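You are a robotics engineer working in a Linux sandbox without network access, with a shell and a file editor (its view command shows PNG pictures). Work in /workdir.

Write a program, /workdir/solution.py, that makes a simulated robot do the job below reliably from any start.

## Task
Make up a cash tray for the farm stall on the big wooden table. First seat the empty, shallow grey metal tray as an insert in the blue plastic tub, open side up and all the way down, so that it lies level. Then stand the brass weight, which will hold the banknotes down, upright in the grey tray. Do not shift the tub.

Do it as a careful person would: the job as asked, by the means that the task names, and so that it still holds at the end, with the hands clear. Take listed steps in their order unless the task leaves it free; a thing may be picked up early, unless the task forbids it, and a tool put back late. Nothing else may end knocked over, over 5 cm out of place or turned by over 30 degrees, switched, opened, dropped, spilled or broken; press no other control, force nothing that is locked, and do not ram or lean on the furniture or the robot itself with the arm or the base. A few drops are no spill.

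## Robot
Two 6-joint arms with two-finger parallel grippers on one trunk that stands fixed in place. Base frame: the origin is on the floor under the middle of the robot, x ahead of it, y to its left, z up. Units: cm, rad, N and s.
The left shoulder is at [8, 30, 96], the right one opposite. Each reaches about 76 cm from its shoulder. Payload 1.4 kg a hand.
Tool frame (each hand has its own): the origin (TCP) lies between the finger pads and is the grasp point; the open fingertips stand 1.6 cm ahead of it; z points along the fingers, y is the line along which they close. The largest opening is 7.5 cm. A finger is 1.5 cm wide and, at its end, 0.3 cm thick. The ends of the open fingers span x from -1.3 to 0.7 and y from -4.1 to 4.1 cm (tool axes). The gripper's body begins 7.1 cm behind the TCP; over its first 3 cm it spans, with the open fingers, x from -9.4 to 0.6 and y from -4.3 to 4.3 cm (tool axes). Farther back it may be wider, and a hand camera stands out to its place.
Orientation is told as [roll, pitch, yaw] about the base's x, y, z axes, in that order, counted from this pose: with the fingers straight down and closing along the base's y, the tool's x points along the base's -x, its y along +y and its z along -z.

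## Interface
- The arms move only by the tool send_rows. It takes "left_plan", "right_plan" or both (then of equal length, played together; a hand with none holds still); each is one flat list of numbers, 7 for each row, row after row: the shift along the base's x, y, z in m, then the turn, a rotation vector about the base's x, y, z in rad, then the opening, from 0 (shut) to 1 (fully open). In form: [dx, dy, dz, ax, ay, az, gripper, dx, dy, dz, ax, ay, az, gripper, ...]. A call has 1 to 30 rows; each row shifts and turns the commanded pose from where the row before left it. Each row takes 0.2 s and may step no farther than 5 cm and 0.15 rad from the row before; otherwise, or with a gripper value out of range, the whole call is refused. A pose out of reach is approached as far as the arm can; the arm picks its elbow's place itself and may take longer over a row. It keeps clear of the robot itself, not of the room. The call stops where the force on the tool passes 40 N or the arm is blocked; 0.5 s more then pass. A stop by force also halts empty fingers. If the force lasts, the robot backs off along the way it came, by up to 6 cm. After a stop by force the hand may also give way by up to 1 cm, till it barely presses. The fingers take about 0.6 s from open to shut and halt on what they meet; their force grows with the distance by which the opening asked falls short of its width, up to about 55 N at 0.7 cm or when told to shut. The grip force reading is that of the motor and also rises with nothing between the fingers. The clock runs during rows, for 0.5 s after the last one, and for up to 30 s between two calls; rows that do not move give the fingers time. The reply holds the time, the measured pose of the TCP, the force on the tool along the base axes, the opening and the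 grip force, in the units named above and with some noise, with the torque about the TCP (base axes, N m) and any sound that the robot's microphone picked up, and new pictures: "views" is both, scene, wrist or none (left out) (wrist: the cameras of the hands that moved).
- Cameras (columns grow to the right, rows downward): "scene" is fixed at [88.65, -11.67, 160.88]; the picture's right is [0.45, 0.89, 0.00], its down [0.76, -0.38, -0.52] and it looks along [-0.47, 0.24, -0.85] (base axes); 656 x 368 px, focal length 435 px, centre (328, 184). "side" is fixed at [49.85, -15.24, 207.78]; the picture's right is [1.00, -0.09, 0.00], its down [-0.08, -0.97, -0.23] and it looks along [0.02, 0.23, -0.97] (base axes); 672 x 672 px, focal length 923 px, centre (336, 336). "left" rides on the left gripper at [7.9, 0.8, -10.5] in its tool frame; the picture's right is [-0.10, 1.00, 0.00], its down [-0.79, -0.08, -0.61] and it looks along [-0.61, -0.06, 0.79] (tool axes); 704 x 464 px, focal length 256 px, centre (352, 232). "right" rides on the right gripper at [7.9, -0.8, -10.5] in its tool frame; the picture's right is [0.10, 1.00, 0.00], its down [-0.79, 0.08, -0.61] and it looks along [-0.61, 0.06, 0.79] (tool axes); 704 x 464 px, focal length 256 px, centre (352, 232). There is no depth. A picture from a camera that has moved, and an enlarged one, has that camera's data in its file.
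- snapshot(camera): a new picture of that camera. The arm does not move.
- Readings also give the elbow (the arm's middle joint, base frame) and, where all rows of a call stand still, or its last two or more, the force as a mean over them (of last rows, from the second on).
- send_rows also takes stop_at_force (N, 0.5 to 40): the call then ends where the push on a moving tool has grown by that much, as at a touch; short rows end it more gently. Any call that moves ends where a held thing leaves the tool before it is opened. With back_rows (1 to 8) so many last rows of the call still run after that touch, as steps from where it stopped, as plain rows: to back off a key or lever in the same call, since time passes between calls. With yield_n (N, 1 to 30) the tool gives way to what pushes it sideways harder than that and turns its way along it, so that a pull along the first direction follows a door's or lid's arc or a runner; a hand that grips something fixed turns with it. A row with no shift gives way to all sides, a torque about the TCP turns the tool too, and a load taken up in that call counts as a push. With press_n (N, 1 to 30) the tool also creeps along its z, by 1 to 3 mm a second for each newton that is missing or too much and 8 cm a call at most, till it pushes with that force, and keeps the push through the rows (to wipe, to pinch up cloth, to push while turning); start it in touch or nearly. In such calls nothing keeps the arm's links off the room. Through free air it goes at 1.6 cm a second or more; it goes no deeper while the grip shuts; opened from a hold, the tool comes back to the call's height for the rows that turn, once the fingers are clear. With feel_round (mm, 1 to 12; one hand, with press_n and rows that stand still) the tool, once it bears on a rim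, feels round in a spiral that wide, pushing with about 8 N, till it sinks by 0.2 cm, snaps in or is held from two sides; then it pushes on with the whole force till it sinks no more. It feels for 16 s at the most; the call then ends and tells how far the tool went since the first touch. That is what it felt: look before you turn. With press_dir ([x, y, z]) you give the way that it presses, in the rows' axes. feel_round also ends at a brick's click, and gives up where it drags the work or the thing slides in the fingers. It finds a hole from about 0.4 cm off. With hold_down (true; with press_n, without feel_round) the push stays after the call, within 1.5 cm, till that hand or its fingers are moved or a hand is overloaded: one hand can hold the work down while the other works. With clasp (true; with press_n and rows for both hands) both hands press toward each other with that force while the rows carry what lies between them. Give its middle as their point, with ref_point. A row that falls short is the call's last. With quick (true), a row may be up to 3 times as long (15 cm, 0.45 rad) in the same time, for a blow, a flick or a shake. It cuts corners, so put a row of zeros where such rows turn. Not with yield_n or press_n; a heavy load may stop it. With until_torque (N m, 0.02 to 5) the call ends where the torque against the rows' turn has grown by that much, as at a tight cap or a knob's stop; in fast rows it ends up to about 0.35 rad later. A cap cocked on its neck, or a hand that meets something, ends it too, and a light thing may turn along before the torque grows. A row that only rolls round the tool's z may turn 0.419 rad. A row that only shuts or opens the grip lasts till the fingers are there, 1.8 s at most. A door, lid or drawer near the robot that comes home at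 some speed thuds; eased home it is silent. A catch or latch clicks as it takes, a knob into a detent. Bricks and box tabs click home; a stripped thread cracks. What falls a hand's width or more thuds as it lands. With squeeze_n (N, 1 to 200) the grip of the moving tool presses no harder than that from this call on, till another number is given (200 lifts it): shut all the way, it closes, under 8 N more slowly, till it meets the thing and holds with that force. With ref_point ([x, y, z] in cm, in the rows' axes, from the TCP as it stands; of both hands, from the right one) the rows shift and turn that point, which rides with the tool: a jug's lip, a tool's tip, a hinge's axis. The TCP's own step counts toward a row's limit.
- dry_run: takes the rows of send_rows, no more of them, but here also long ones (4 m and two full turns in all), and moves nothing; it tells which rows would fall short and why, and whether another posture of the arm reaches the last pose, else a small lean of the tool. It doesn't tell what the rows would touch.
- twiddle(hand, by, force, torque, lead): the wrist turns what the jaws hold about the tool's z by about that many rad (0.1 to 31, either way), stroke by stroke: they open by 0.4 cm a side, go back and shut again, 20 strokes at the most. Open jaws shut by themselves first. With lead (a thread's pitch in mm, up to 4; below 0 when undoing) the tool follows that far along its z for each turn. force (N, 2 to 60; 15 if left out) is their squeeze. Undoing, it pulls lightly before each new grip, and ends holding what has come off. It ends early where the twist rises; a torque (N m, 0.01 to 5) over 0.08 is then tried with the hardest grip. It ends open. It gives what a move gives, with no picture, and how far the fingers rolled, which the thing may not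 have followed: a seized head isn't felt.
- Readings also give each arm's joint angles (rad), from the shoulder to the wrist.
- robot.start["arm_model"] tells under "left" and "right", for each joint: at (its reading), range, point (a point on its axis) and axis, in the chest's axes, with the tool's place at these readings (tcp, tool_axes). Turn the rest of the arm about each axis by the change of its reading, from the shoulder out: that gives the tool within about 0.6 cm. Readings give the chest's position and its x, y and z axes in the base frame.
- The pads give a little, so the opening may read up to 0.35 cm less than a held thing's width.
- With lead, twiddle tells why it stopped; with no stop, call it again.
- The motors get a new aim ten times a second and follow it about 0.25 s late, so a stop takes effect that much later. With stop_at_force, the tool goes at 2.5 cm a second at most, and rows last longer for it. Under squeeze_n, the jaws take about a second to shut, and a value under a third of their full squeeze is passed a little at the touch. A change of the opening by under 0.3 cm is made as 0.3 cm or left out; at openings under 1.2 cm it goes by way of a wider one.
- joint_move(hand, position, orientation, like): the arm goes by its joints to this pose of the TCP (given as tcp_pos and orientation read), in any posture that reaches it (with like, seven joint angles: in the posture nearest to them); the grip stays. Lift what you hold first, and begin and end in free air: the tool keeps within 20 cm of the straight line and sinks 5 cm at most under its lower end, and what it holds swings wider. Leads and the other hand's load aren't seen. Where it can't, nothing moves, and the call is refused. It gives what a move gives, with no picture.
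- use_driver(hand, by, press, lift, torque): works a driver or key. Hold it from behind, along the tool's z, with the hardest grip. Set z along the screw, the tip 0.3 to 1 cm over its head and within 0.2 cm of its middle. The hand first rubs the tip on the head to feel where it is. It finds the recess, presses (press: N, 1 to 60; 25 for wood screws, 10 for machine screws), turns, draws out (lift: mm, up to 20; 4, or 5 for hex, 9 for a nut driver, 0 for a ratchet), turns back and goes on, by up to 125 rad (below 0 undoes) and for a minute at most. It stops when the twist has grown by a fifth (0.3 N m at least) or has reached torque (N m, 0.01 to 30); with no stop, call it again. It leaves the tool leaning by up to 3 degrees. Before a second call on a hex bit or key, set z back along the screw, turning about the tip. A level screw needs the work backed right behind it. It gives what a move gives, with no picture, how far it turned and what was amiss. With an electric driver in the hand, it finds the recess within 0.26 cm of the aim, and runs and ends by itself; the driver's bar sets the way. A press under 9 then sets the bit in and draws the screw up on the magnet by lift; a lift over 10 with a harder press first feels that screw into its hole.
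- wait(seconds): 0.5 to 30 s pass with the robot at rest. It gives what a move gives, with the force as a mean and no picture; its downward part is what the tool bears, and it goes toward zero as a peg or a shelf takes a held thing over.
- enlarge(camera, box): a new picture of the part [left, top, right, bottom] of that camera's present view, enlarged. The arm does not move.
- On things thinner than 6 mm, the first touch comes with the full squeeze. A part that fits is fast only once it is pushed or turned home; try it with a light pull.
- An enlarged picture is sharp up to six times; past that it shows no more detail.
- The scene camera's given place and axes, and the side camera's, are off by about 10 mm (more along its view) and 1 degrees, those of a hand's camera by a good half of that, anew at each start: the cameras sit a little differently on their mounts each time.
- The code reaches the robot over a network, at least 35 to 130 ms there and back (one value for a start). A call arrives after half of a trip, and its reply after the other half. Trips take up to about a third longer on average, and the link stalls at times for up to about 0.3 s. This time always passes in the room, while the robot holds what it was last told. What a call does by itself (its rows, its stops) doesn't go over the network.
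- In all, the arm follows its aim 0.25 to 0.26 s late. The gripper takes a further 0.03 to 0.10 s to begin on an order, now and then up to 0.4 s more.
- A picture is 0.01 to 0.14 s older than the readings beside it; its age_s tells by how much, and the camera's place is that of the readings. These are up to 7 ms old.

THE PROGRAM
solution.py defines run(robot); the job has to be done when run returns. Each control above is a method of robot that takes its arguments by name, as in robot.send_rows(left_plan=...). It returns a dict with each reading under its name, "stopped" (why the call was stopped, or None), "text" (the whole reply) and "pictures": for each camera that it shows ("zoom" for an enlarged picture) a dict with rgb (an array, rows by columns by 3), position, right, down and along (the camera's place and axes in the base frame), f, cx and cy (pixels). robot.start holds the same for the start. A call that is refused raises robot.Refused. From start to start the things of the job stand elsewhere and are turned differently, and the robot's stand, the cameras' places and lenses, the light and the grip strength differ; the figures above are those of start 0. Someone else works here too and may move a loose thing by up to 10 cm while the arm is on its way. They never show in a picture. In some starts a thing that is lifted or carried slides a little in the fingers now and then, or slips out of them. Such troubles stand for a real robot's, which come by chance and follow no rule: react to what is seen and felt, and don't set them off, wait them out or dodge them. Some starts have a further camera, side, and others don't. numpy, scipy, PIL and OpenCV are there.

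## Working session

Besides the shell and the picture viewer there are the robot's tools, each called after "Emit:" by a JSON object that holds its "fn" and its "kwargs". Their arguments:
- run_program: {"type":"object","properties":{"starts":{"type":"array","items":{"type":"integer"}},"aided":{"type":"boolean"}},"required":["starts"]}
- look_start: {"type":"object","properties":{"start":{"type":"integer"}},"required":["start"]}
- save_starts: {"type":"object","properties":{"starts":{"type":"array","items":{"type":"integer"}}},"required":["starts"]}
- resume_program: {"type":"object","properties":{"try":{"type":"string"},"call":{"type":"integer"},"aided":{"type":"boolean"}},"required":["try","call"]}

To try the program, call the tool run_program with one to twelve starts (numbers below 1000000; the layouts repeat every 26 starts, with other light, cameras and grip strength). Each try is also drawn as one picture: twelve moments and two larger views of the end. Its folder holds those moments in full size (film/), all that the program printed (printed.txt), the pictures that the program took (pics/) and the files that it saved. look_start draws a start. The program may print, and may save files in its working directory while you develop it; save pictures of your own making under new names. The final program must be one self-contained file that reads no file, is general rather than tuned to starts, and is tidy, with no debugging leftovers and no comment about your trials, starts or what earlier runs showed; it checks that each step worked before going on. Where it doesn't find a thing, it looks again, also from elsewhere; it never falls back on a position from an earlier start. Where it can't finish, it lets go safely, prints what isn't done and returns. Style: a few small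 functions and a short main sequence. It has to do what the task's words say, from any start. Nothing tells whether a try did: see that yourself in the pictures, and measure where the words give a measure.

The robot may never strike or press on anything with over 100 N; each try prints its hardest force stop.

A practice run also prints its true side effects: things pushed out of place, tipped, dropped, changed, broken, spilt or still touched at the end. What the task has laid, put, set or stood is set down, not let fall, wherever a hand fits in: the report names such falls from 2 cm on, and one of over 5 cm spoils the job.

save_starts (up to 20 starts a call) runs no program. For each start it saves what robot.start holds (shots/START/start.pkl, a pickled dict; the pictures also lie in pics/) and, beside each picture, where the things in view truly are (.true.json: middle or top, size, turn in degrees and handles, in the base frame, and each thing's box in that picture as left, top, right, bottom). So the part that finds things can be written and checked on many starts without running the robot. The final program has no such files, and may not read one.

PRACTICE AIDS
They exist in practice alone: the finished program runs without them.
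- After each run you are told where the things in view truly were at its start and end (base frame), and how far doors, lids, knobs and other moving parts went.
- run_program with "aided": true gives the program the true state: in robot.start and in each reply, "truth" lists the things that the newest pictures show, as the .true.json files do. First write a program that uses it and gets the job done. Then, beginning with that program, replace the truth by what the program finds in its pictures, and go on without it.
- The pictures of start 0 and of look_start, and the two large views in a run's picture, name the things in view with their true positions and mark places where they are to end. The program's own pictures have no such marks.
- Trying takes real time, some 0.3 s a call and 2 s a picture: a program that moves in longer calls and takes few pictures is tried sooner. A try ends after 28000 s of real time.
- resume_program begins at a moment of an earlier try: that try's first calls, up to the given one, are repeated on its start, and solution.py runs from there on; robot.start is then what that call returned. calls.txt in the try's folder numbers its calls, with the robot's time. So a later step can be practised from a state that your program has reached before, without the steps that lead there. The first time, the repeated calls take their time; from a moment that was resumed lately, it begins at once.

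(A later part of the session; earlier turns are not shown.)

Emit:
{"fn": "run_program", "kwargs": {"starts": [27,31,32,33,35,36], "aided": true}}

```text
start 27: the program ran to its end; ended at 333 s after 316 calls; force stops 0; side effects: weight was dropped, not set down; 500 gram weight was let fall 7 cm into its place; picture: runs/019_start27/film.png
truly, at the start (base frame, cm): nut catch tray middle [59.8, 42.0, 81.0], turned 174.0 degrees; blue tray top [56.7, 7.8, 80.4], turned -129.0 degrees; 500 gram weight middle [48.1, -11.9, 83.0], turned -130.0 degrees; plastic tub middle [56.7, 7.8, 82.7], turned -129.0 degrees; empty jar middle [83.0, -26.0, 85.7], turned 90.0 degrees; empty jar middle [83.0, -37.0, 85.7], turned 90.0 degrees
truly, at the end (base frame, cm): nut catch tray middle [57.1, 8.2, 81.4], turned 141.0 degrees; blue tray top [56.6, 7.8, 80.4], turned -129.0 degrees; 500 gram weight middle [56.9, 8.0, 83.8], turned -152.0 degrees
the tray was dropped for practice; looking again
the tray is in the tub
the weight was dropped for practice; looking again
no grasp brings the weight to its place; looking again
the weight is in the tray

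start 31: the program ran to its end; ended at 389 s after 359 calls; force stops 0; side effects: none; picture: runs/019_start31/film.png
truly, at the start (base frame, cm): nut catch tray middle [58.2, 38.5, 81.0], turned 18.0 degrees; blue tray top [54.4, 5.7, 80.4], turned -103.0 degrees; 500 gram weight middle [50.2, -20.4, 83.0], turned -30.0 degrees; plastic tub middle [54.4, 5.7, 82.7], turned -103.0 degrees; empty jar middle [83.0, -32.0, 85.7], turned 90.0 degrees; empty jar middle [83.0, -21.0, 85.7], turned 90.0 degrees
truly, at the end (base frame, cm): nut catch tray middle [54.4, 5.2, 81.4], turned -13.0 degrees; blue tray top [54.3, 5.8, 80.4], turned -103.0 degrees; 500 gram weight middle [54.3, 5.3, 83.8], turned -118.0 degrees
the tray was dropped for practice; looking again
the tray is in the tub
the weight was dropped for practice; looking again
the weight is in the tray

start 32: the program ran to its end; ended at 357 s after 328 calls; force stops 0; side effects: weight was dropped, not set down; 500 gram weight was let fall 6 cm into its place; picture: runs/019_start32/film.png
truly, at the start (base frame, cm): nut catch tray middle [62.6, 32.5, 81.0], turned 30.0 degrees; blue tray top [61.5, 9.5, 80.4], turned -89.0 degrees; 500 gram weight middle [47.3, -16.0, 83.0], turned 11.0 degrees; plastic tub middle [61.5, 9.5, 82.7], turned -89.0 degrees
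truly, at the end (base frame, cm): nut catch tray middle [61.6, 9.5, 81.4], turned 1.0 degrees; blue tray top [61.7, 8.9, 80.4], turned -89.0 degrees; 500 gram weight middle [61.7, 9.3, 83.8], turned 59.0 degrees
the tray was dropped for practice; looking again
the tray is in the tub
the weight was dropped for practice; looking again
no grasp brings the weight to its place; looking again
the weight is in the tray

start 33: the program ran to its end; ended at 296 s after 269 calls; force stops 0; side effects: none; picture: runs/019_start33/film.png
truly, at the start (base frame, cm): nut catch tray middle [49.9, 26.4, 81.0], turned -2.0 degrees; blue tray top [58.8, 0.2, 80.4], turned -61.0 degrees; 500 gram weight middle [56.4, -20.8, 83.0], turned 81.0 degrees; plastic tub middle [58.8, 0.2, 82.7], turned -61.0 degrees
truly, at the end (base frame, cm): nut catch tray middle [59.1, -0.4, 81.4], turned 29.0 degrees; blue tray top [58.8, 0.2, 80.4], turned -60.0 degrees; 500 gram weight middle [59.2, -0.5, 83.8], turned 111.0 degrees
the tray was dropped for practice; looking again
the tray is in the tub
the weight was dropped for practice; looking again
the weight is in the tray

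start 35: the program ran to its end; ended at 338 s after 296 calls; force stops 0; side effects: none; picture: runs/019_start35/film.png
truly, at the start (base frame, cm): nut catch tray middle [57.7, 26.0, 81.0], turned 155.0 degrees; blue tray top [55.4, 2.6, 80.4], turned 176.0 degrees; 500 gram weight middle [56.7, -23.7, 83.0], turned -128.0 degrees; plastic tub middle [55.4, 2.6, 82.7], turned 176.0 degrees
truly, at the end (base frame, cm): nut catch tray middle [56.3, 2.4, 81.4], turned 85.0 degrees; blue tray top [55.5, 2.7, 80.4], turned 175.0 degrees; 500 gram weight middle [56.3, 2.5, 83.8], turned -122.0 degrees
the tray is not where it was; looking again
the tray was dropped for practice; looking again
the tray is in the tub
the weight was dropped for practice; looking again
the weight is in the tray

start 36: the program ran to its end; ended at 604 s after 525 calls; force stops 0; side effects: weight tipped; weight on the floor; weight was dropped, not set down; picture: runs/019_start36/film.png
truly, at the start (base frame, cm): nut catch tray middle [58.5, 30.0, 81.0], turned 142.0 degrees; blue tray top [57.9, 6.8, 80.4], turned 24.0 degrees; 500 gram weight middle [53.0, -8.4, 83.0], turned -8.0 degrees; plastic tub middle [57.9, 6.8, 82.7], turned 24.0 degrees
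truly, at the end (base frame, cm): nut catch tray middle [58.5, 7.7, 81.4], turned 112.0 degrees; blue tray top [57.5, 7.5, 80.4], turned 20.0 degrees; 500 gram weight middle [44.1, 14.7, 3.0], turned 160.0 degrees
the tray was dropped for practice; looking again
the tray slipped out of the fingers; looking again
the tray slipped out of the fingers; looking again
the tray is in the tub
the weight slipped out of the fingers; looking again
the weight slipped out of the fingers; looking again
stopped in row 4 (left hand): the arm was blocked; the commanded pose is now the measured one; looking again
stopped in row 1 (left hand): the arm was blocked; the commanded pose is now the measured one; looking again
stopped in row 2 (left hand): the arm was blocked; the commanded pose is now the measured one; looking again
stopped in row 2 (left hand): the arm was blocked; the commanded pose is now the measured one; looking again
stopped in row 1 (left hand): the arm was blocked; the commanded pose is now the measured one; looking again
stopped in row 1 (left hand): the arm was blocked; the commanded pose is now the measured one; looking again
stopped in row 1 (left hand): the arm was blocked; the commanded pose is now the measured one; looking again
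stopped in row 1 (left hand): the arm was blocked; the commanded pose is now the measured one; looking again
stopped in row 3 (left hand): the arm was blocked; the commanded pose is now the measured one; looking again
stopped in row 3 (left hand): the arm was blocked; the commanded pose is now the measured one; looking again
stopped in row 1 (left hand): the arm was blocked; the commanded pose is now the measured one; looking again
stopped in row 2 (left hand): the arm was blocked; the commanded pose is now the measured one; looking again
stopped in row 1 (left hand): the arm was blocked; the commanded pose is now the measured one; looking again
the weight could not be set in the tray (stopped in row 2 (left hand): the arm was blocked; the commanded pose is now the measured one); not done: the weight in the tray
while clearing the hands: stopped in row 3 (left hand): the arm was blocked; the commanded pose is now the measured one
```

```bash
cd /workdir; for s in 27 32; do echo == $s; grep -E "PLAN|PRINT|grip|INJ|FIND|EXAM|STOP" runs/019_start$s/out.txt | cut -c1-170 | sed -n '/tray is in the tub/,$p'; done; echo == 36;  grep -E "PLAN|PRINT|grip|INJ|FIND|EXAM|STOP" runs/019_start36/out.txt | cut -c1-170 | sed -n '/tray is in the tub/,$p' | head -50; cat /tmp/sure.txt
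```

```text
== 27
PRINT the tray is in the tub
PLAN weight call 137 left tcp [0.0 0.0 2.4] r=59.3 yaw,lean,tilt=[-4 40 -0] m=5.6 -> rest [0.0 0.0 0.3] tip 0 cpu 0.3
   grip 0 -> 4.22 drift [0.01 -0.02 0.02][0.1 0.0 0.1] at z=82.47
PLAN weight call 175 left tcp [-0.1 0.0 2.5] r=59.0 yaw,lean,tilt=[-4 39 0] m=3.2 -> rest [0.0 0.0 0.3] tip 0 cpu 0.1 r=55.5 yaw,lean,tilt=[-10 40 0] m=8.8
   grip 7.5 -> 7.5 drift [1.37 -0.56 1.70][-1.3 -3.2 -0.0] at z=93.21
INJECT weight [57.   8.1 88. ]
PRINT the weight was dropped for practice; looking again
   grip 7.5 -> 7.5 drift [0.00 -0.01 0.04][-0.1 -0.1 -0.1] at z=95.58
FIND call 188 tub [56.58 7.80 80.00] yaw 51.0 tilt 0.0 | err [-0.02 0.00 0.00] yaw -0.0 T tilt None
FIND call 188 tray [57.24 8.50 80.40] yaw 51.0 tilt 0.0 | err [0.14 0.30 0.00] yaw 0.0 T tilt 0
FIND call 188 weight [56.46 7.98 80.75] yaw 0.2 tilt 0.0 | err [-0.44 -0.32 -0.10] yaw -66.8 T tilt 0
EXAMINE call 190 weight [56.91 8.22 80.75] yaw 3.5 tilt 0.0 | err [0.01 -0.08 -0.10] yaw -63.5 T tilt 0 axis [0.00 0.00 1.00] cpu 1.3
PLAN weight call 190 left tcp [0.0 0.0 2.4] r=55.4 yaw,lean,tilt=[-9 35 0] m=7.0 -> rest [0.0 0.0 0.3] tip 0 cpu 0.2
   grip 0 -> 4.22 drift [-0.10 0.08 -0.03][0.2 0.2 0.0] at z=82.67
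PRINT no grasp brings the weight to its place; looking again
   grip 5.8 -> 5.83 drift [-0.01 -0.01 0.03][0.0 0.0 0.0] at z=82.40
FIND call 241 tub [56.58 7.80 80.00] yaw 50.9 tilt 0.0 | err [-0.02 0.00 0.00] yaw -0.1 T tilt None
FIND call 241 tray [57.24 8.49 80.40] yaw 51.1 tilt 0.0 | err [0.14 0.29 0.00] yaw 0.1 T tilt 0
FIND call 241 weight [56.52 7.97 80.75] yaw 0.2 tilt 0.0 | err [-0.48 -0.33 -0.10] yaw -66.8 T tilt 0
EXAMINE call 243 weight [56.98 8.23 80.75] yaw 6.6 tilt 0.0 | err [-0.02 -0.07 -0.10] yaw -60.4 T tilt 0 axis [0.00 0.00 1.00] cpu 1.2
PLAN weight call 243 left tcp [0.0 0.0 2.4] r=55.4 yaw,lean,tilt=[6 35 0] m=7.2 -> rest [0.0 0.0 0.3] tip 0 cpu 0.2
   grip 0 -> 4.25 drift [-0.17 0.05 -0.01][0.1 -0.0 0.1] at z=83.23
PLAN weight call 280 left tcp [-0.2 0.1 2.3] r=55.0 yaw,lean,tilt=[6 35 -1] m=5.4 -> rest [-0.0 0.0 0.3] tip 0 cpu 0.1 r=55.4 yaw,lean,tilt=[-34 35 -1] m=5.5
   grip 5.8 -> 5.85 drift [0.00 0.00 0.01][0.0 0.0 0.0] at z=83.06
PRINT the weight is in the tray
== 32
PRINT the tray is in the tub
PLAN weight call 145 left tcp [0.0 0.0 2.4] r=61.2 yaw,lean,tilt=[1 45 0] m=5.5 -> rest [0.0 0.0 0.3] tip 0 cpu 0.2
   grip 0 -> 4.22 drift [0.06 0.02 -0.03][-0.1 -0.2 0.0] at z=82.26
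PLAN weight call 181 left tcp [-0.0 0.1 2.3] r=61.4 yaw,lean,tilt=[1 45 -0] m=3.5 -> rest [0.0 0.0 0.3] tip 0 cpu 0.1 r=58.4 yaw,lean,tilt=[16 45 0] m=7.9
   grip 7.5 -> 7.5 drift [1.37 -0.50 3.27][-2.1 -5.6 -0.1] at z=92.65
INJECT weight [60.8  9.4 87. ]
PRINT the weight was dropped for practice; looking again
   grip 7.5 -> 7.5 drift [0.00 0.00 0.07][0.0 0.0 0.0] at z=95.33
FIND call 196 tub [60.61 8.56 80.00] yaw 91.2 tilt 0.0 | err [-1.09 -0.34 0.00] yaw 0.2 T tilt None
FIND call 196 tray [60.89 9.58 80.40] yaw 90.5 tilt 0.0 | err [-0.71 0.08 0.00] yaw -0.5 T tilt 0
FIND call 196 weight [60.69 6.72 80.75] yaw -0.0 tilt 0.0 | err [-1.31 -0.88 -0.10] yaw -56.0 T tilt 0
EXAMINE call 198 weight [61.17 7.43 80.75] yaw 3.8 tilt 0.0 | err [-0.83 -0.17 -0.10] yaw -52.2 T tilt 0 axis [0.00 0.00 1.00] cpu 1.2
PLAN weight call 198 left tcp [0.0 0.0 2.4] r=59.6 yaw,lean,tilt=[2 40 0] m=5.3 -> rest [0.0 0.0 0.3] tip 0 cpu 0.2
   grip 0 -> 4.25 drift [-0.12 0.05 0.02][-0.0 0.1 0.0] at z=82.75
PRINT no grasp brings the weight to its place; looking again
   grip 5.8 -> 5.83 drift [-0.02 -0.09 0.00][0.0 -0.0 -0.1] at z=82.30
FIND call 252 tub [60.58 8.47 80.00] yaw 90.8 tilt 0.0 | err [-1.12 -0.43 0.00] yaw -0.2 T tilt None
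FIND call 252 tray [60.92 9.60 80.40] yaw 90.6 tilt 0.0 | err [-0.68 0.10 0.00] yaw -0.4 T tilt 0
FIND call 252 weight [60.41 6.83 80.75] yaw 0.0 tilt 0.0 | err [-1.39 -0.97 -0.10] yaw -57.0 T tilt 0
EXAMINE call 254 weight [61.03 7.61 80.75] yaw 4.0 tilt 0.0 | err [-0.77 -0.19 -0.10] yaw -53.0 T tilt 0 axis [0.00 0.00 1.00] cpu 1.3
PLAN weight call 254 left tcp [0.0 0.0 2.4] r=59.4 yaw,lean,tilt=[26 45 0] m=6.0 -> rest [0.0 -0.0 0.3] tip 0 cpu 0.2
   grip 0 -> 4.25 drift [-0.08 0.07 -0.04][0.1 0.3 0.1] at z=82.80
PLAN weight call 291 left tcp [-0.4 0.0 2.0] r=58.9 yaw,lean,tilt=[26 44 0] m=4.6 -> rest [0.0 0.0 0.4] tip 0 cpu 0.1 r=58.3 yaw,lean,tilt=[28 45 0] m=6.9
   grip 5.8 -> 5.83 drift [0.06 0.08 0.07][0.0 -0.0 0.1] at z=82.59
PRINT the weight is in the tray
== 36
PRINT the tray is in the tub
PLAN weight call 247 right tcp [0.0 0.0 2.4] r=52.2 yaw,lean,tilt=[36 50 0] m=12.9 -> rest [-1.5 -0.0 0.3] tip 0 cpu 0.2
   grip 0 -> 4.2 drift [0.08 -0.02 -0.11][-0.0 -0.1 -0.1] at z=82.32
   STOPPED stopped in row 5 (right hand): the held thing left the tool; the commanded pose is now the measured one
PRINT the weight slipped out of the fingers; looking again
   grip 2.0 -> 2.0 drift [0.00 0.00 0.00][0.0 0.0 0.0] at z=93.44
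FIND call 285 tub [57.92 7.37 80.00] yaw 21.3 tilt 0.0 | err [0.42 -0.13 0.00] yaw 1.3 T tilt None
FIND call 285 tray [59.02 7.72 80.40] yaw 22.0 tilt 0.0 | err [0.52 0.02 0.00] yaw 0.0 T tilt 0
FIND call 285 weight [55.47 -5.18 80.00] yaw 0.1 tilt 0.0 | err [0.37 -1.08 0.75] yaw 18.1 T tilt 90
EXAMINE call 287 weight [54.65 -6.88 82.15] yaw 70.9 tilt 90.0 | err [0.52 0.00 -0.05] yaw 88.9 T tilt 90 axis [0.33 0.94 0.00] cpu 0.9
PLAN weight call 287 right tcp [-0.5 -0.1 1.6] r=55.1 yaw,lean,tilt=[44 48 12] m=4.1 -> rest [-20.8 -32.8 1.8] tip 90 cpu 11.7
   grip 0 -> 4.28 drift [-0.11 -0.04 -0.01][-0.2 0.3 -0.1] at z=82.32
PLAN weight call 326 right tcp [-0.0 0.0 1.7] r=54.9 yaw,lean,tilt=[45 48 12] m=2.4 -> rest [-21.0 -32.8 1.7] tip 90 cpu 7.1 r=46.1 yaw,lean,tilt=[-87 48 0] m=5.0
   STOPPED stopped in row 24 (right hand): the held thing left the tool; the commanded pose is now the measured one
PRINT the weight slipped out of the fingers; looking again
   grip 2.0 -> 2.0 drift [0.00 0.02 0.01][0.0 0.0 0.0] at z=93.17
FIND call 335 tub [57.93 7.35 80.00] yaw 21.4 tilt 0.0 | err [0.43 -0.15 0.00] yaw 1.4 T tilt None
FIND call 335 tray [59.01 7.72 80.40] yaw 22.0 tilt 0.0 | err [0.51 0.02 0.00] yaw 0.0 T tilt 0
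FIND call 335 weight [46.35 -17.15 80.00] yaw 0.1 tilt 0.0 | err [0.55 -0.05 -0.05] yaw 69.1 T tilt 0
EXAMINE call 337 weight [46.49 -17.16 80.00] yaw 0.8 tilt 0.0 | err [0.69 -0.06 -0.05] yaw 69.8 T tilt 0 axis [0.00 0.00 1.00] cpu 1.1
PLAN weight call 337 left tcp [0.0 0.0 2.4] r=62.2 yaw,lean,tilt=[-10 45 0] m=5.8 -> rest [0.0 -0.0 0.3] tip 0 cpu 0.2
   grip 0 -> 4.2 drift [0.05 -0.04 0.07][-0.1 -0.3 -0.1] at z=82.57
   STOPPED stopped in row 4 (left hand): the arm was blocked; the commanded pose is now the measured one
PRINT stopped in row 4 (left hand): the arm was blocked; the commanded pose is now the measured one; looking again
   STOPPED stopped in row 1 (left hand): the arm was blocked; the commanded pose is now the measured one
PRINT stopped in row 1 (left hand): the arm was blocked; the commanded pose is now the measured one; looking again
   grip 7.5 -> 7.5 drift [0.60 -0.75 0.87][-2.4 -1.9 -0.1] at z=84.12
FIND call 390 tub [57.93 7.35 80.00] yaw 21.4 tilt 0.0 | err [0.43 -0.15 0.00] yaw 1.4 T tilt None
FIND call 390 tray [59.01 7.73 80.40] yaw 22.0 tilt 0.0 | err [0.51 0.03 0.00] yaw 0.0 T tilt 0
FIND call 390 weight [46.64 -17.59 80.00] yaw 0.1 tilt 0.0 | err [0.64 0.01 -0.05] yaw 67.1 T tilt 0
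EXAMINE call 392 weight [46.72 -17.62 80.00] yaw 0.7 tilt 0.0 | err [0.72 -0.02 -0.05] yaw 67.7 T tilt 0 axis [0.00 0.00 1.00] cpu 1.0
PLAN weight call 392 left tcp [0.0 0.0 2.4] r=62.7 yaw,lean,tilt=[2 45 0] m=5.0 -> rest [0.0 0.0 0.3] tip 0 cpu 0.2
   grip 0 -> 4.22 drift [-0.02 0.16 -0.33][0.3 -0.2 0.2] at z=82.09
   STOPPED stopped in row 2 (left hand): the arm was blocked; the commanded pose is now the measured one
PRINT stopped in row 2 (left hand): the arm was blocked; the commanded pose is now the measured one; looking again
   STOPPED stopped in row 2 (left hand): the arm was blocked; the commanded pose is now the measured one
PRINT stopped in row 2 (left hand): the arm was blocked; the commanded pose is now the measured one; looking again
   STOPPED stopped in row 1 (left hand): the arm was blocked; the commanded pose is now the measured one
PRINT stopped in row 1 (left hand): the arm was blocked; the commanded pose is now the measured one; looking again
   grip 7.5 -> 7.5 drift [0.35 -0.44 0.53][-1.5 -1.0 0.1] at z=83.17
FIND call 450 tub [57.93 7.35 80.00] yaw 21.4 tilt 0.0 | err [0.43 -0.15 0.00] yaw 1.4 T tilt None
FIND call 450 tray [59.01 7.72 80.40] yaw 22.0 tilt 0.0 | err [0.51 0.02 0.00] yaw 0.0 T tilt 0
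FIND call 450 weight [46.93 -18.16 80.00] yaw 0.0 tilt 0.0 | err [0.73 -0.26 -0.05] yaw 71.0 T tilt 0
EXAMINE call 452 weight [46.92 -18.01 80.00] yaw 0.9 tilt 0.0 | err [0.72 -0.11 -0.05] yaw 71.9 T tilt 0 axis [0.00 0.00 1.00] cpu 1.0
PLAN weight call 452 left tcp [0.0 0.0 2.4] r=63.1 yaw,lean,tilt=[-22 50 0] m=5.9 -> rest [-0.0 -0.0 0.3] tip 0 cpu 0.2
   grip 0 -> 4.24 drift [-0.08 0.05 -0.11][0.3 0.1 -0.0] at z=82.23
   STOPPED stopped in row 1 (left hand): the arm was blocked; the commanded pose is now the measured one
PRINT stopped in row 1 (left hand): the arm was blocked; the commanded pose is now the measured one; looking again
   STOPPED stopped in row 1 (left hand): the arm was blocked; the commanded pose is now the measured one
PRINT stopped in row 1 (left hand): the arm was blocked; the commanded pose is now the measured one; looking again
013_start34 {'t:tub': 0.75, 't:tray': 0.63, 'w:tray': 0.66, 'w:weight': 0.61}
    013_start52 0 the tray is not where it was {'tub': 0.78, 'tray': 0.32}
013_start52 {'t:tub': 0.68, 't:tray': 0.59, 'w:tray': 0.64, 'w:weight': 0.64}
    013_start53 0 the tray is not where it was {'tray': 0.18}
013_start53 {'t:tray': 0.55, 't:tub': 0.74, 'w:tray': 0.59, 'w:weight': 0.52}
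013_start54 {'t:tray': 0.57, 't:tub': 0.7, 'w:tray': 0.68, 'w:weight': 0.62}
    013_start55 0 the tray is not where it was {'tray': 0.18}
013_start55 {'t:tub': 0.68, 't:tray': 0.55, 'w:weight': 0.61, 'w:tray': 0.72}
013_start64 {'t:tray': 0.6, 't:tub': 0.58, 'w:tray': 0.68, 'w:weight': 0.56}
    015_start38 0 the tray is not where it was {'tray': 0.68}
015_start38 {'t:tub': 0.0, 't:tray': 0.63, 'w:tray': 0.51, 'w:weight': 0.65}
    015_start56 0 the tray is not where it was {'tray': 0.18}
015_start56 {'t:tub': 0.43, 't:tray': 0.6, 'w:weight': 0.62, 'w:tray': 0.59}
    015_start57 11 the weight is not where it was {'tub': 0.86, 'tray': 0.69, 'weight': 0.06}
015_start57 {'t:tray': 0.56, 't:tub': 0.75, 'w:tray': 0.55, 'w:weight': 0.62}
015_start58 {'t:tub': 0.79, 't:tray': 0.64, 'w:weight': 0.65, 'w:tray': 0.71}
    015_start59 0 the tray is not where it was {'tub': 0.84, 'tray': 0.22}
    015_start59 17 the weight is not seen in the fingers {'tub': 0.83, 'tray': 0.66, 'weight': 0.36}
015_start59 {'t:tub': 0.71, 't:tray': 0.58, 'w:tray': 0.67, 'w:weight': 0.62}
    015_start60 0 the tray is not where it was {'tub': 0.78, 'tray': 0.74}
015_start60 {'t:tub': 0.78, 't:tray': 0.53, 'w:tray': 0.68, 'w:weight': 0.67}
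015_start61 {'t:tub': 0.73, 't:tray': 0.69, 'w:tray': 0.58, 'w:weight': 0.65}
015_start62 {'t:tub': 0.73, 't:tray': 0.6, 'w:tray': 0.67, 'w:weight': 0.58}
    015_start63 14 the weight is not seen in the fingers {'tub': 0.87, 'tray': 0.76, 'weight': 0.35}
015_start63 {'t:tub': 0.64, 't:tray': 0.56, 'w:tray': 0.54, 'w:weight': 0.53}
    015_start78 0 the tray is not where it was {'tub': 0.73, 'tray': 0.22}
015_start78 {'t:tub': 0.66, 't:tray': 0.53, 'w:tray': 0.62, 'w:weight': 0.58}
015_start79 {'t:tray': 0.63, 't:tub': 0.69, 'w:tray': 0.55, 'w:weight': 0.46}
    015_start80 0 the tray is not where it was {'tray': 0.29}
015_start80 {'t:tub': 0.69, 't:tray': 0.55, 'w:tray': 0.55, 'w:weight': 0.55}
```

View /workdir/runs/019_start36/film.png

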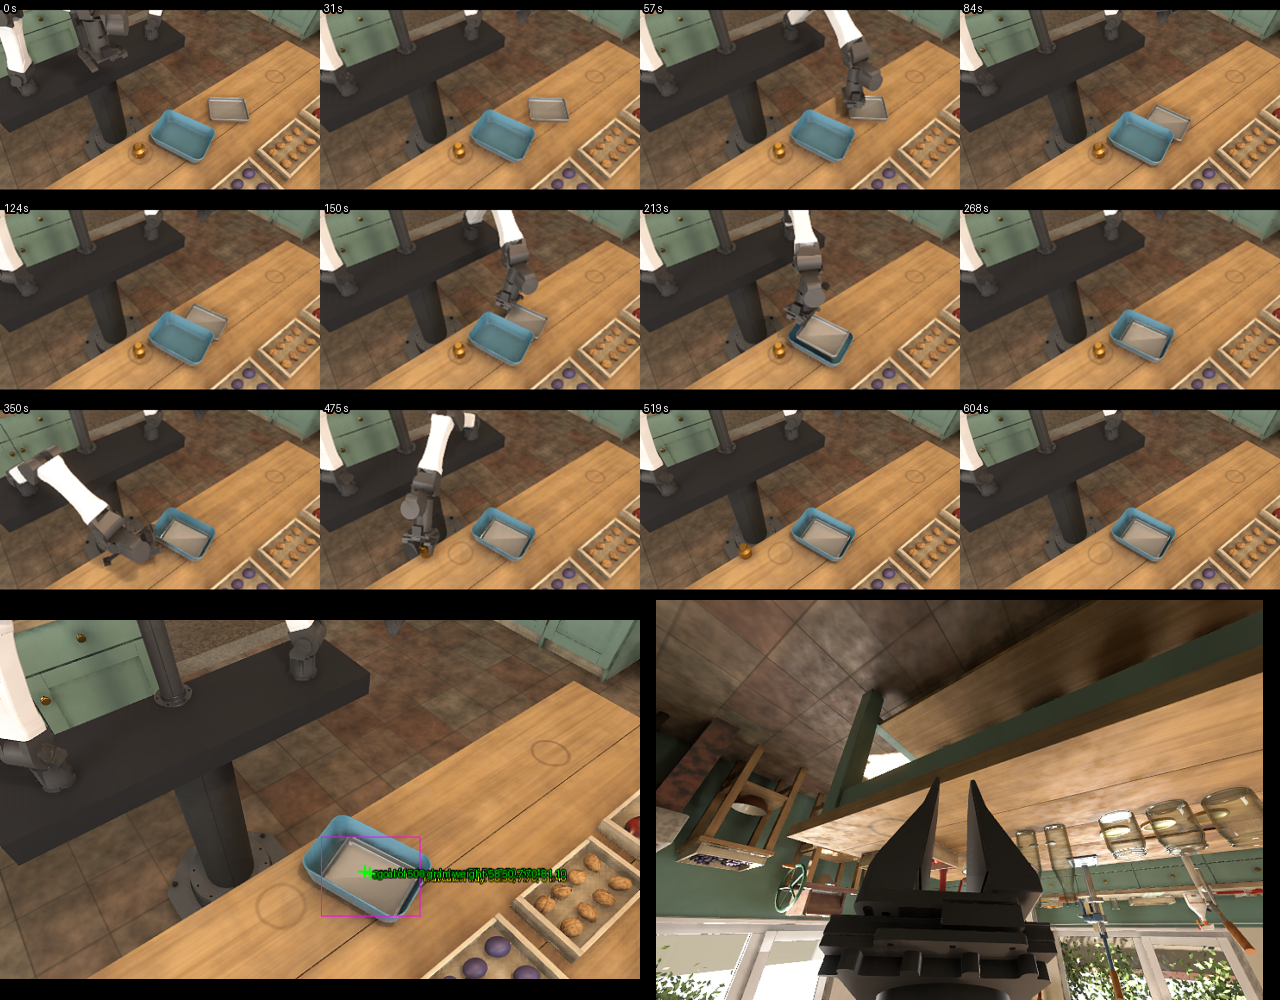

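```bash
cd /workdir; sed -n '/PLAN weight call 337/,/PLAN weight call 392/p' runs/019_start36/out.txt | cut -c1-200; echo ...; sed -n '/PLAN weight call 452/,$p' runs/019_start36/out.txt | cut -c1-200 | sed -n 14,75p
```

```text
PLAN weight call 337 left tcp [0.0 0.0 2.4] r=62.2 yaw,lean,tilt=[-10 45 0] m=5.8 -> rest [0.0 -0.0 0.3] tip 0 cpu 0.2
   move left z=91.0 calls 2 err [0.31 0.30 0.29][-0.3 -0.4 0.5] lead [-0.23 -0.18 -0.41][-0.1 0.3 0.4] m 4.0
   move left z=89.9 calls 2 err [-0.00 -0.13 -0.26][0.1 -0.1 -0.0] lead [-0.31 -0.06 -0.34][-0.3 0.3 0.4] m 4.4
 LOOK 36 call 344 t=399.6 cpu 1.3 left tub:0.81/0.69/0.00=0.82 tray:0.65/0.00/0.00=0.65 weight:0.74/0.01/0.62=0.69 hand+[0.75 0.61 -0.91][1.3 -1.4 0.0] w=7.44
      tray [58.89 7.77 80.40] yaw 21.8 tilt 0.0 | err [0.39 0.07 0.00] yaw -0.2 T tilt 0
      weight [46.39 -17.12 80.00] yaw 0.8 tilt 0.0 | err [0.59 -0.02 -0.05] yaw 69.8 T tilt 0
   move left z=86.9 calls 1 err [-0.03 0.01 -0.08][0.3 -0.4 -0.2] lead [-0.32 -0.04 -0.21][-0.7 0.7 0.5] m 5.1
 LOOK 37 call 348 t=402.5 cpu 1.2 left tub:0.80/0.69/0.00=0.82 tray:0.64/0.00/0.00=0.64 weight:0.79/0.00/0.66=0.73 hand+[0.08 0.06 -0.21][0.2 -0.0 0.0] w=7.44
      tray [58.89 7.79 80.40] yaw 21.8 tilt 0.0 | err [0.39 0.09 0.00] yaw -0.2 T tilt 0
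      weight [46.43 -17.09 80.00] yaw 0.8 tilt 0.0 | err [0.63 0.01 -0.05] yaw 69.8 T tilt 0
   move left z=82.4 calls 3 err [-0.11 -0.00 -0.18][-0.2 0.4 -0.2] lead [-0.09 0.10 -0.54][-0.3 0.7 0.6] m 6.0
 LOOK 38 call 354 t=407.0 cpu 1.3 left tub:0.80/0.70/0.00=0.82 tray:0.64/0.00/0.00=0.64 weight:0.75/0.00/0.69=0.74 hand+[-0.08 -0.16 -0.01][0.1 0.1 0.0] w=7.44
      tray [58.88 7.79 80.40] yaw 21.8 tilt 0.0 | err [0.38 0.09 0.00] yaw -0.2 T tilt 0
      weight [46.47 -17.07 80.00] yaw 0.7 tilt 0.0 | err [0.67 0.03 -0.05] yaw 69.7 T tilt 0
   move left z=82.4 calls 3 err [0.03 -0.05 0.10][-0.0 0.2 -0.1] lead [0.11 0.26 -0.35][-0.1 -0.0 0.9] m 5.9
   grip 0 -> 4.2 drift [0.05 -0.04 0.07][-0.1 -0.3 -0.1] at z=82.57
   move left z=83.6 calls 6 err [0.03 0.25 -0.68][0.6 0.2 0.2] lead [1.02 -1.27 4.52][-5.7 -3.7 0.7] m 5.6
   STOPPED stopped in row 4 (left hand): the arm was blocked; the commanded pose is now the measured one
PRINT stopped in row 4 (left hand): the arm was blocked; the commanded pose is now the measured one; looking again
   move left z=90.8 calls 3 err [0.11 -0.03 -0.18][0.3 0.0 0.0] lead [-0.14 -0.22 2.86][-3.0 -1.9 0.0] m 3.1
   STOPPED stopped in row 1 (left hand): the arm was blocked; the commanded pose is now the measured one
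PRINT stopped in row 1 (left hand): the arm was blocked; the commanded pose is now the measured one; looking again
   move left z=90.7 calls 2 err [-0.02 0.00 -0.15][0.3 0.2 0.1] lead [0.06 -0.16 0.76][-0.8 -0.5 -0.3] m 2.9
   move left z=90.6 calls 3 err [0.07 -0.03 -0.15][0.3 -0.0 -0.0] lead [-0.04 -0.25 3.27][-3.1 -1.8 -0.3] m 3.7
   move left z=82.7 calls 3 err [0.11 -0.44 0.50][-0.9 -0.4 -0.3] lead [0.30 -0.09 -0.03][-0.5 0.3 -0.0] m 5.4
   grip 7.5 -> 7.5 drift [0.60 -0.75 0.87][-2.4 -1.9 -0.1] at z=84.12
   move left z=84.8 calls 2 err [0.19 -0.17 0.55][-1.1 -0.6 0.0] lead [-0.90 1.17 -1.75][3.3 2.9 0.1] m 5.5
   move left z=90.8 calls 1 err [-0.09 0.06 -0.11][-0.4 -0.1 -0.2] lead [-0.81 0.94 -1.09][2.7 2.4 0.3] m 4.1
   move left z=91.0 calls 1 err [0.07 -0.02 0.27][-0.3 -0.3 0.1] lead [-0.88 0.96 -1.36][2.6 2.6 0.2] m 4.1
   move left z=100.0 calls 3 err [-0.46 -0.41 1.19][0.8 -0.7 0.5] lead [-0.54 1.31 -2.39][-3.1 3.0 0.5] m 8.3
FIND call 390 tub [57.93 7.35 80.00] yaw 21.4 tilt 0.0 | err [0.43 -0.15 0.00] yaw 1.4 T tilt None
FIND call 390 tray [59.01 7.73 80.40] yaw 22.0 tilt 0.0 | err [0.51 0.03 0.00] yaw 0.0 T tilt 0
FIND call 390 weight [46.64 -17.59 80.00] yaw 0.1 tilt 0.0 | err [0.64 0.01 -0.05] yaw 67.1 T tilt 0
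EXAMINE call 392 weight [46.72 -17.62 80.00] yaw 0.7 tilt 0.0 | err [0.72 -0.02 -0.05] yaw 67.7 T tilt 0 axis [0.00 0.00 1.00] cpu 1.0
PLAN weight call 392 left tcp [0.0 0.0 2.4] r=62.7 yaw,lean,tilt=[2 45 0] m=5.0 -> rest [0.0 0.0 0.3] tip 0 cpu 0.2
...
   STOPPED stopped in row 1 (left hand): the arm was blocked; the commanded pose is now the measured one
PRINT stopped in row 1 (left hand): the arm was blocked; the commanded pose is now the measured one; looking again
   move left z=90.3 calls 3 err [0.36 -0.14 0.66][-0.2 -0.7 0.3] lead [0.41 -1.32 5.13][-6.6 -4.4 -1.0] m 4.1
   STOPPED stopped in row 1 (left hand): the arm was blocked; the commanded pose is now the measured one
PRINT stopped in row 1 (left hand): the arm was blocked; the commanded pose is now the measured one; looking again
   move left z=90.4 calls 3 err [0.24 0.01 -0.33][0.4 -0.2 0.3] lead [-0.12 -0.17 1.83][-1.6 -0.7 -0.2] m 3.8
   STOPPED stopped in row 1 (left hand): the arm was blocked; the commanded pose is now the measured one
PRINT stopped in row 1 (left hand): the arm was blocked; the commanded pose is now the measured one; looking again
   move left z=90.4 calls 3 err [-0.01 -0.02 -0.33][0.5 0.3 -0.1] lead [-0.05 -0.10 1.79][-1.6 -1.2 -0.0] m 3.7
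   STOPPED stopped in row 3 (left hand): the arm was blocked; the commanded pose is now the measured one
PRINT stopped in row 3 (left hand): the arm was blocked; the commanded pose is now the measured one; looking again
   move left z=90.4 calls 3 err [0.09 0.00 -0.57][0.7 0.2 0.1] lead [-0.09 -0.16 2.29][-2.1 -1.3 0.1] m 3.6
   STOPPED stopped in row 3 (left hand): the arm was blocked; the commanded pose is now the measured one
PRINT stopped in row 3 (left hand): the arm was blocked; the commanded pose is now the measured one; looking again
   move left z=90.4 calls 3 err [-0.07 0.14 -0.69][0.8 0.5 0.0] lead [0.19 -0.28 2.23][-2.3 -1.7 0.0] m 3.6
   STOPPED stopped in row 1 (left hand): the arm was blocked; the commanded pose is now the measured one
PRINT stopped in row 1 (left hand): the arm was blocked; the commanded pose is now the measured one; looking again
   move left z=90.4 calls 3 err [0.12 -0.16 0.04][-0.1 -0.1 0.0] lead [-0.06 -0.09 1.35][-1.2 -0.8 -0.2] m 3.7
   STOPPED stopped in row 2 (left hand): the arm was blocked; the commanded pose is now the measured one
PRINT stopped in row 2 (left hand): the arm was blocked; the commanded pose is now the measured one; looking again
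   STOPPED stopped in row 1 (left hand): the arm was blocked; the commanded pose is now the measured one
PRINT stopped in row 1 (left hand): the arm was blocked; the commanded pose is now the measured one; looking again
   move left z=90.6 calls 3 err [0.07 -0.04 -0.21][0.3 0.0 0.1] lead [-0.09 0.02 0.80][-0.8 -0.4 -0.2] m 2.4
   STOPPED stopped in row 2 (left hand): the arm was blocked; the commanded pose is now the measured one
PRINT the weight could not be set in the tray (stopped in row 2 (left hand): the arm was blocked; the commanded pose is now the measured one); not done: the weight in the tray
   move left z=90.4 calls 3 err [0.05 0.05 -0.55][0.7 0.4 0.2] lead [-0.04 -0.24 2.26][-2.3 -1.6 -0.3] m 3.7
   STOPPED stopped in row 3 (left hand): the arm was blocked; the commanded pose is now the measured one
PRINT while clearing the hands: stopped in row 3 (left hand): the arm was blocked; the commanded pose is now the measured one
   grip 6.22 -> 6.22 drift [0.50 -0.62 0.64][-1.9 -1.6 -0.1] at z=87.11
   move left z=88.0 calls 2 err [0.11 -0.06 0.49][-1.2 -0.7 -0.2] lead [-0.86 1.06 -1.69][3.4 3.0 0.5] m 4.6
   move left z=94.0 calls 1 err [0.00 -0.06 1.03][-1.6 -1.1 -0.3] lead [-0.86 1.06 -2.23][3.9 3.4 0.8] m 2.7
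   move left z=100.0 calls 3 err [-0.45 -0.28 1.03][1.3 -0.4 0.7] lead [-0.55 1.24 -2.23][-3.6 2.7 1.4] m 8.2
END clock 604.2 calls 525
```

```bash
cd /workdir; cat dev/calls.py; python3 dev/calls.py runs/019_start36 354 385 | cut -c1-260; for s in 27 31 32 33 35; do echo == $s; grep -E "INJ|EXAM" runs/019_start$s/out.txt | cut -c1-170; done
```

```text
from rep import *
r=Run(sys.argv[1]); a,b=int(sys.argv[2]),int(sys.argv[3])
for i,(k,kw,rep) in enumerate(r.log):
    if a<=i<b:
        if k=='send_rows':
            arm='left' if 'left_plan' in kw else 'right'; P=np.reshape(kw[arm+'_plan'],(-1,7))
            print(i,rep['clock'],arm,len(P),(P[:,:3].sum(0)*100).round(2),np.degrees(P[:,3:6].sum(0)).round(1),'->',rep[arm+'_tcp_pos'],'open',rep[arm+'_opening'],rep[arm+'_finger_force'],rep[arm+'_force'],(rep['stopped'] or '')[:30],rep.get('sound',''))
        else:
            t=[x for x in rep.get('truth',[]) if x['name'] in('nut catch tray','500 gram weight')]
            print(i,k,kw['camera'],[(x['centre'],x['yaw'],x['tilt']) for x in t])
354 409.3 left 1 [0.24 0.18 0.19] [ 0.1 -0.5  0.1] -> [44.87, -19.69, 84.8] open 7.44 0.0 [2.1, -3.4, 1.3]  
355 410.1 left 1 [0.22 0.17 0.11] [ 0.3 -0.3  0. ] -> [45.01, -19.44, 84.75] open 7.44 0.0 [0.6, -1.3, 0.1]  
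356 410.9 left 1 [ 0.08 -0.08  0.16] [-0.1 -0.2  0.1] -> [45.12, -19.57, 85.01] open 7.44 0.0 [-6.5, 8.4, 0.3]  
357 412.6 left 2 [0. 0. 0.] [0. 0. 0.] -> [45.17, -19.61, 85.08] open 4.2 59.1 [-0.2, -0.6, 1.9]  
358 413.3 left 1 [0. 0. 1.] [-0. -0. -0.] -> [45.2, -19.57, 85.16] open 4.2 59.2 [-1.5, 1.2, -1.7]  
359 414.1 left 1 [-0.03 -0.04  0.92] [ 0.  0. -0.] -> [45.04, -19.45, 85.21] open 4.2 59.0 [-1.2, -0.4, -4.2]  
360 415.1 left 1 [ 0.13 -0.16  0.87] [-0.6 -0.5  0. ] -> [44.74, -19.12, 85.25] open 4.2 59.0 [5.9, -5.8, -3.6]  
361 416.1 left 2 [ 0.43 -0.49  0.83] [-1.9 -1.6  0.1] -> [44.82, -19.11, 85.23] open 4.2 58.9 [1.9, -2.5, -2.2]  
362 417.1 left 2 [ 0.35 -0.5   0.85] [-1.9 -1.4 -0.1] -> [45.06, -19.48, 85.29] open 4.2 59.0 [-3.6, 2.9, -3.7]  
363 417.9 left 1 [ 0.11 -0.13  0.79] [-0.6 -0.3 -0. ] -> [45.2, -19.36, 85.4] open 4.2 59.2 [5.4, -6.0, -7.5]  
364 419.8 left 4 [-0.03 -0.25  3.18] [-0.5 -0.2 -0.2] -> [44.2, -18.33, 85.12] open 4.2 59.3 [0.8, -1.6, -1.5] stopped in row 4 (left hand):  
365 421.6 left 6 [-0.    0.    8.15] [-0. -0. -0.] -> [44.2, -18.11, 90.95] open 4.2 58.2 [-4.6, 5.1, -8.1]  
366 422.5 left 2 [-0.   -0.22  2.32] [-1.8 -1.4  0. ] -> [44.23, -18.3, 92.9] open 4.2 58.9 [4.2, -3.9, -5.2]  
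367 423.3 left 1 [-0.03 -0.03  0.37] [-0.9 -0.4  0. ] -> [44.31, -18.36, 93.09] open 4.2 58.7 [3.0, -5.3, -3.6]  
368 424.3 left 2 [ 0.86 -1.25 -0.01] [-4.7 -3.6 -0.2] -> [45.21, -19.48, 92.74] open 4.2 58.9 [5.4, -6.1, -3.5]  
369 425.1 left 1 [-0.04 -0.13  0.34] [-0.6 -0.2 -0.3] -> [45.12, -19.56, 92.9] open 4.2 59.5 [6.7, -7.4, -3.0]  
370 426.3 left 1 [ 0.05 -0.05  0.18] [-0.   0.1 -0.1] -> [44.25, -18.53, 90.43] open 4.2 58.8 [0.7, -0.4, -2.6] stopped in row 1 (left hand):  
371 427.3 left 2 [0.   0.   2.81] [-0. -0. -0.] -> [44.21, -18.37, 92.63] open 4.2 59.0 [-6.4, 8.5, -8.3]  
372 428.1 left 1 [ 0.04 -0.16  0.61] [-0.4 -0.3 -0.2] -> [44.23, -18.53, 93.09] open 4.2 58.9 [-5.1, 6.6, -7.2]  
373 429.1 left 2 [ 0.94 -1.08 -0.01] [-3.9 -3.4  0. ] -> [45.12, -19.49, 91.79] open 4.2 59.1 [6.1, -8.0, -3.8]  
374 429.8 left 1 [ 0.05 -0.12  1.29] [-1.2 -0.9 -0.1] -> [45.25, -19.61, 92.01] open 4.2 58.9 [5.2, -7.5, -4.8]  
375 430.6 left 1 [-0.08 -0.    1.07] [-0.8 -0.4 -0. ] -> [45.24, -19.64, 92.93] open 4.2 59.1 [5.6, -7.0, -6.5]  
376 433.8 left 13 [-0.07  0.03 -7.7 ] [-0.3  0.  -0. ] -> [44.87, -19.36, 87.47] open 4.2 59.3 [1.4, -0.4, -3.3]  
377 435.2 left 4 [ 0.3  -0.25 -2.24] [1. 1. 0.] -> [45.02, -19.58, 85.79] open 4.2 58.3 [-5.7, 4.9, -2.0]  
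378 436.0 left 1 [ 0.15 -0.03 -0.56] [ 0.8  0.6 -0.1] -> [45.28, -20.05, 85.73] open 4.2 58.8 [-7.3, 9.0, -3.3]  
379 436.8 left 1 [-0.3   0.09 -0.47] [ 0.5 -0.3  0. ] -> [45.25, -20.11, 85.76] open 4.2 59.0 [1.7, -1.7, -0.1]  
380 437.9 left 2 [0. 0. 0.] [0. 0. 0.] -> [45.85, -20.86, 86.63] open 7.5 0.1 [2.8, -1.8, -0.6]  
381 438.9 left 2 [-0.6   0.75  0.83] [2.2 1.9 0.1] -> [45.39, -20.32, 87.34] open 7.5 0.0 [5.2, -6.5, -2.2]  
382 439.7 left 1 [-0.14  0.19  0.  ] [-0.   0.3  0. ] -> [45.44, -20.28, 87.81] open 7.5 0.1 [5.5, -7.0, -1.1]  
383 441.7 left 7 [-0.19 -0.    6.  ] [-0.  0. -0.] -> [45.16, -20.05, 93.15] open 7.5 0.0 [-0.7, 1.5, -2.6]  
384 442.4 left 1 [ 0.   -0.    0.36] [-0.4 -0.1  0. ] -> [45.23, -20.07, 93.78] open 7.5 0.1 [4.2, -5.3, -1.4]  
== 27
INJECT tray [59.8 16.2 88. ]
EXAMINE call 72 tray [58.09 16.83 85.55] yaw 59.3 tilt 0.5 | err [0.09 -0.06 0.05] yaw -0.7 T tilt 0 axis [0.00 0.01 1.00] cpu 1.4
INJECT weight [57.   8.1 88. ]
EXAMINE call 190 weight [56.91 8.22 80.75] yaw 3.5 tilt 0.0 | err [0.01 -0.08 -0.10] yaw -63.5 T tilt 0 axis [0.00 0.00 1.00] cpu 1.3
EXAMINE call 243 weight [56.98 8.23 80.75] yaw 6.6 tilt 0.0 | err [-0.02 -0.07 -0.10] yaw -60.4 T tilt 0 axis [0.00 0.00 1.00] cpu 1.2
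== 31
INJECT tray [55.5 10.6 88. ]
EXAMINE call 75 tray [55.76 11.58 85.58] yaw 84.9 tilt 1.2 | err [-0.83 0.30 0.08] yaw -0.1 T tilt 0 axis [0.01 0.02 1.00] cpu 1.3
INJECT weight [53.5 -1.2 88. ]
EXAMINE call 197 weight [53.25 -0.71 82.90] yaw 79.9 tilt 90.0 | err [-0.83 0.39 0.00] yaw 89.9 T tilt 90 axis [0.18 0.98 0.00] cpu 1.2
== 32
INJECT tray [62.7 21.  88. ]
EXAMINE call 73 tray [62.13 24.03 83.29] yaw 91.1 tilt 25.1 | err [-0.62 -0.35 0.09] yaw 0.1 T tilt 25 axis [0.04 0.42 0.91] cpu 1.3
INJECT weight [60.8  9.4 87. ]
EXAMINE call 198 weight [61.17 7.43 80.75] yaw 3.8 tilt 0.0 | err [-0.83 -0.17 -0.10] yaw -52.2 T tilt 0 axis [0.00 0.00 1.00] cpu 1.2
EXAMINE call 254 weight [61.03 7.61 80.75] yaw 4.0 tilt 0.0 | err [-0.77 -0.19 -0.10] yaw -53.0 T tilt 0 axis [0.00 0.00 1.00] cpu 1.3
== 33
INJECT tray [59.1  7.2 88. ]
EXAMINE call 69 tray [59.70 8.30 85.66] yaw 112.4 tilt 0.5 | err [0.69 0.10 0.16] yaw -0.6 T tilt 0 axis [-0.01 0.01 1.00] cpu 1.3
INJECT weight [ 57.5 -19.6  85. ]
EXAMINE call 198 weight [59.64 -21.13 80.00] yaw 0.9 tilt 0.0 | err [0.74 0.07 -0.05] yaw -75.1 T tilt 0 axis [0.00 0.00 1.00] cpu 1.3
== 35
EXAMINE call 34 tray [63.48 20.47 80.00] yaw 64.9 tilt 0.0 | err [0.18 -0.03 0.00] yaw -0.1 T tilt 0 axis [0.00 0.00 1.00] cpu 1.6
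INJECT tray [57.8  4.8 88. ]
EXAMINE call 84 tray [57.04 3.05 80.40] yaw 171.2 tilt 0.0 | err [0.14 0.15 0.00] yaw 0.2 T tilt 0 axis [0.00 0.00 1.00] cpu 1.2
INJECT weight [ 57.6 -16.9  85. ]
EXAMINE call 230 weight [59.12 -16.55 80.00] yaw 4.5 tilt 0.0 | err [0.12 0.25 -0.05] yaw -63.5 T tilt 0 axis [0.00 0.00 1.00] cpu 1.3
```

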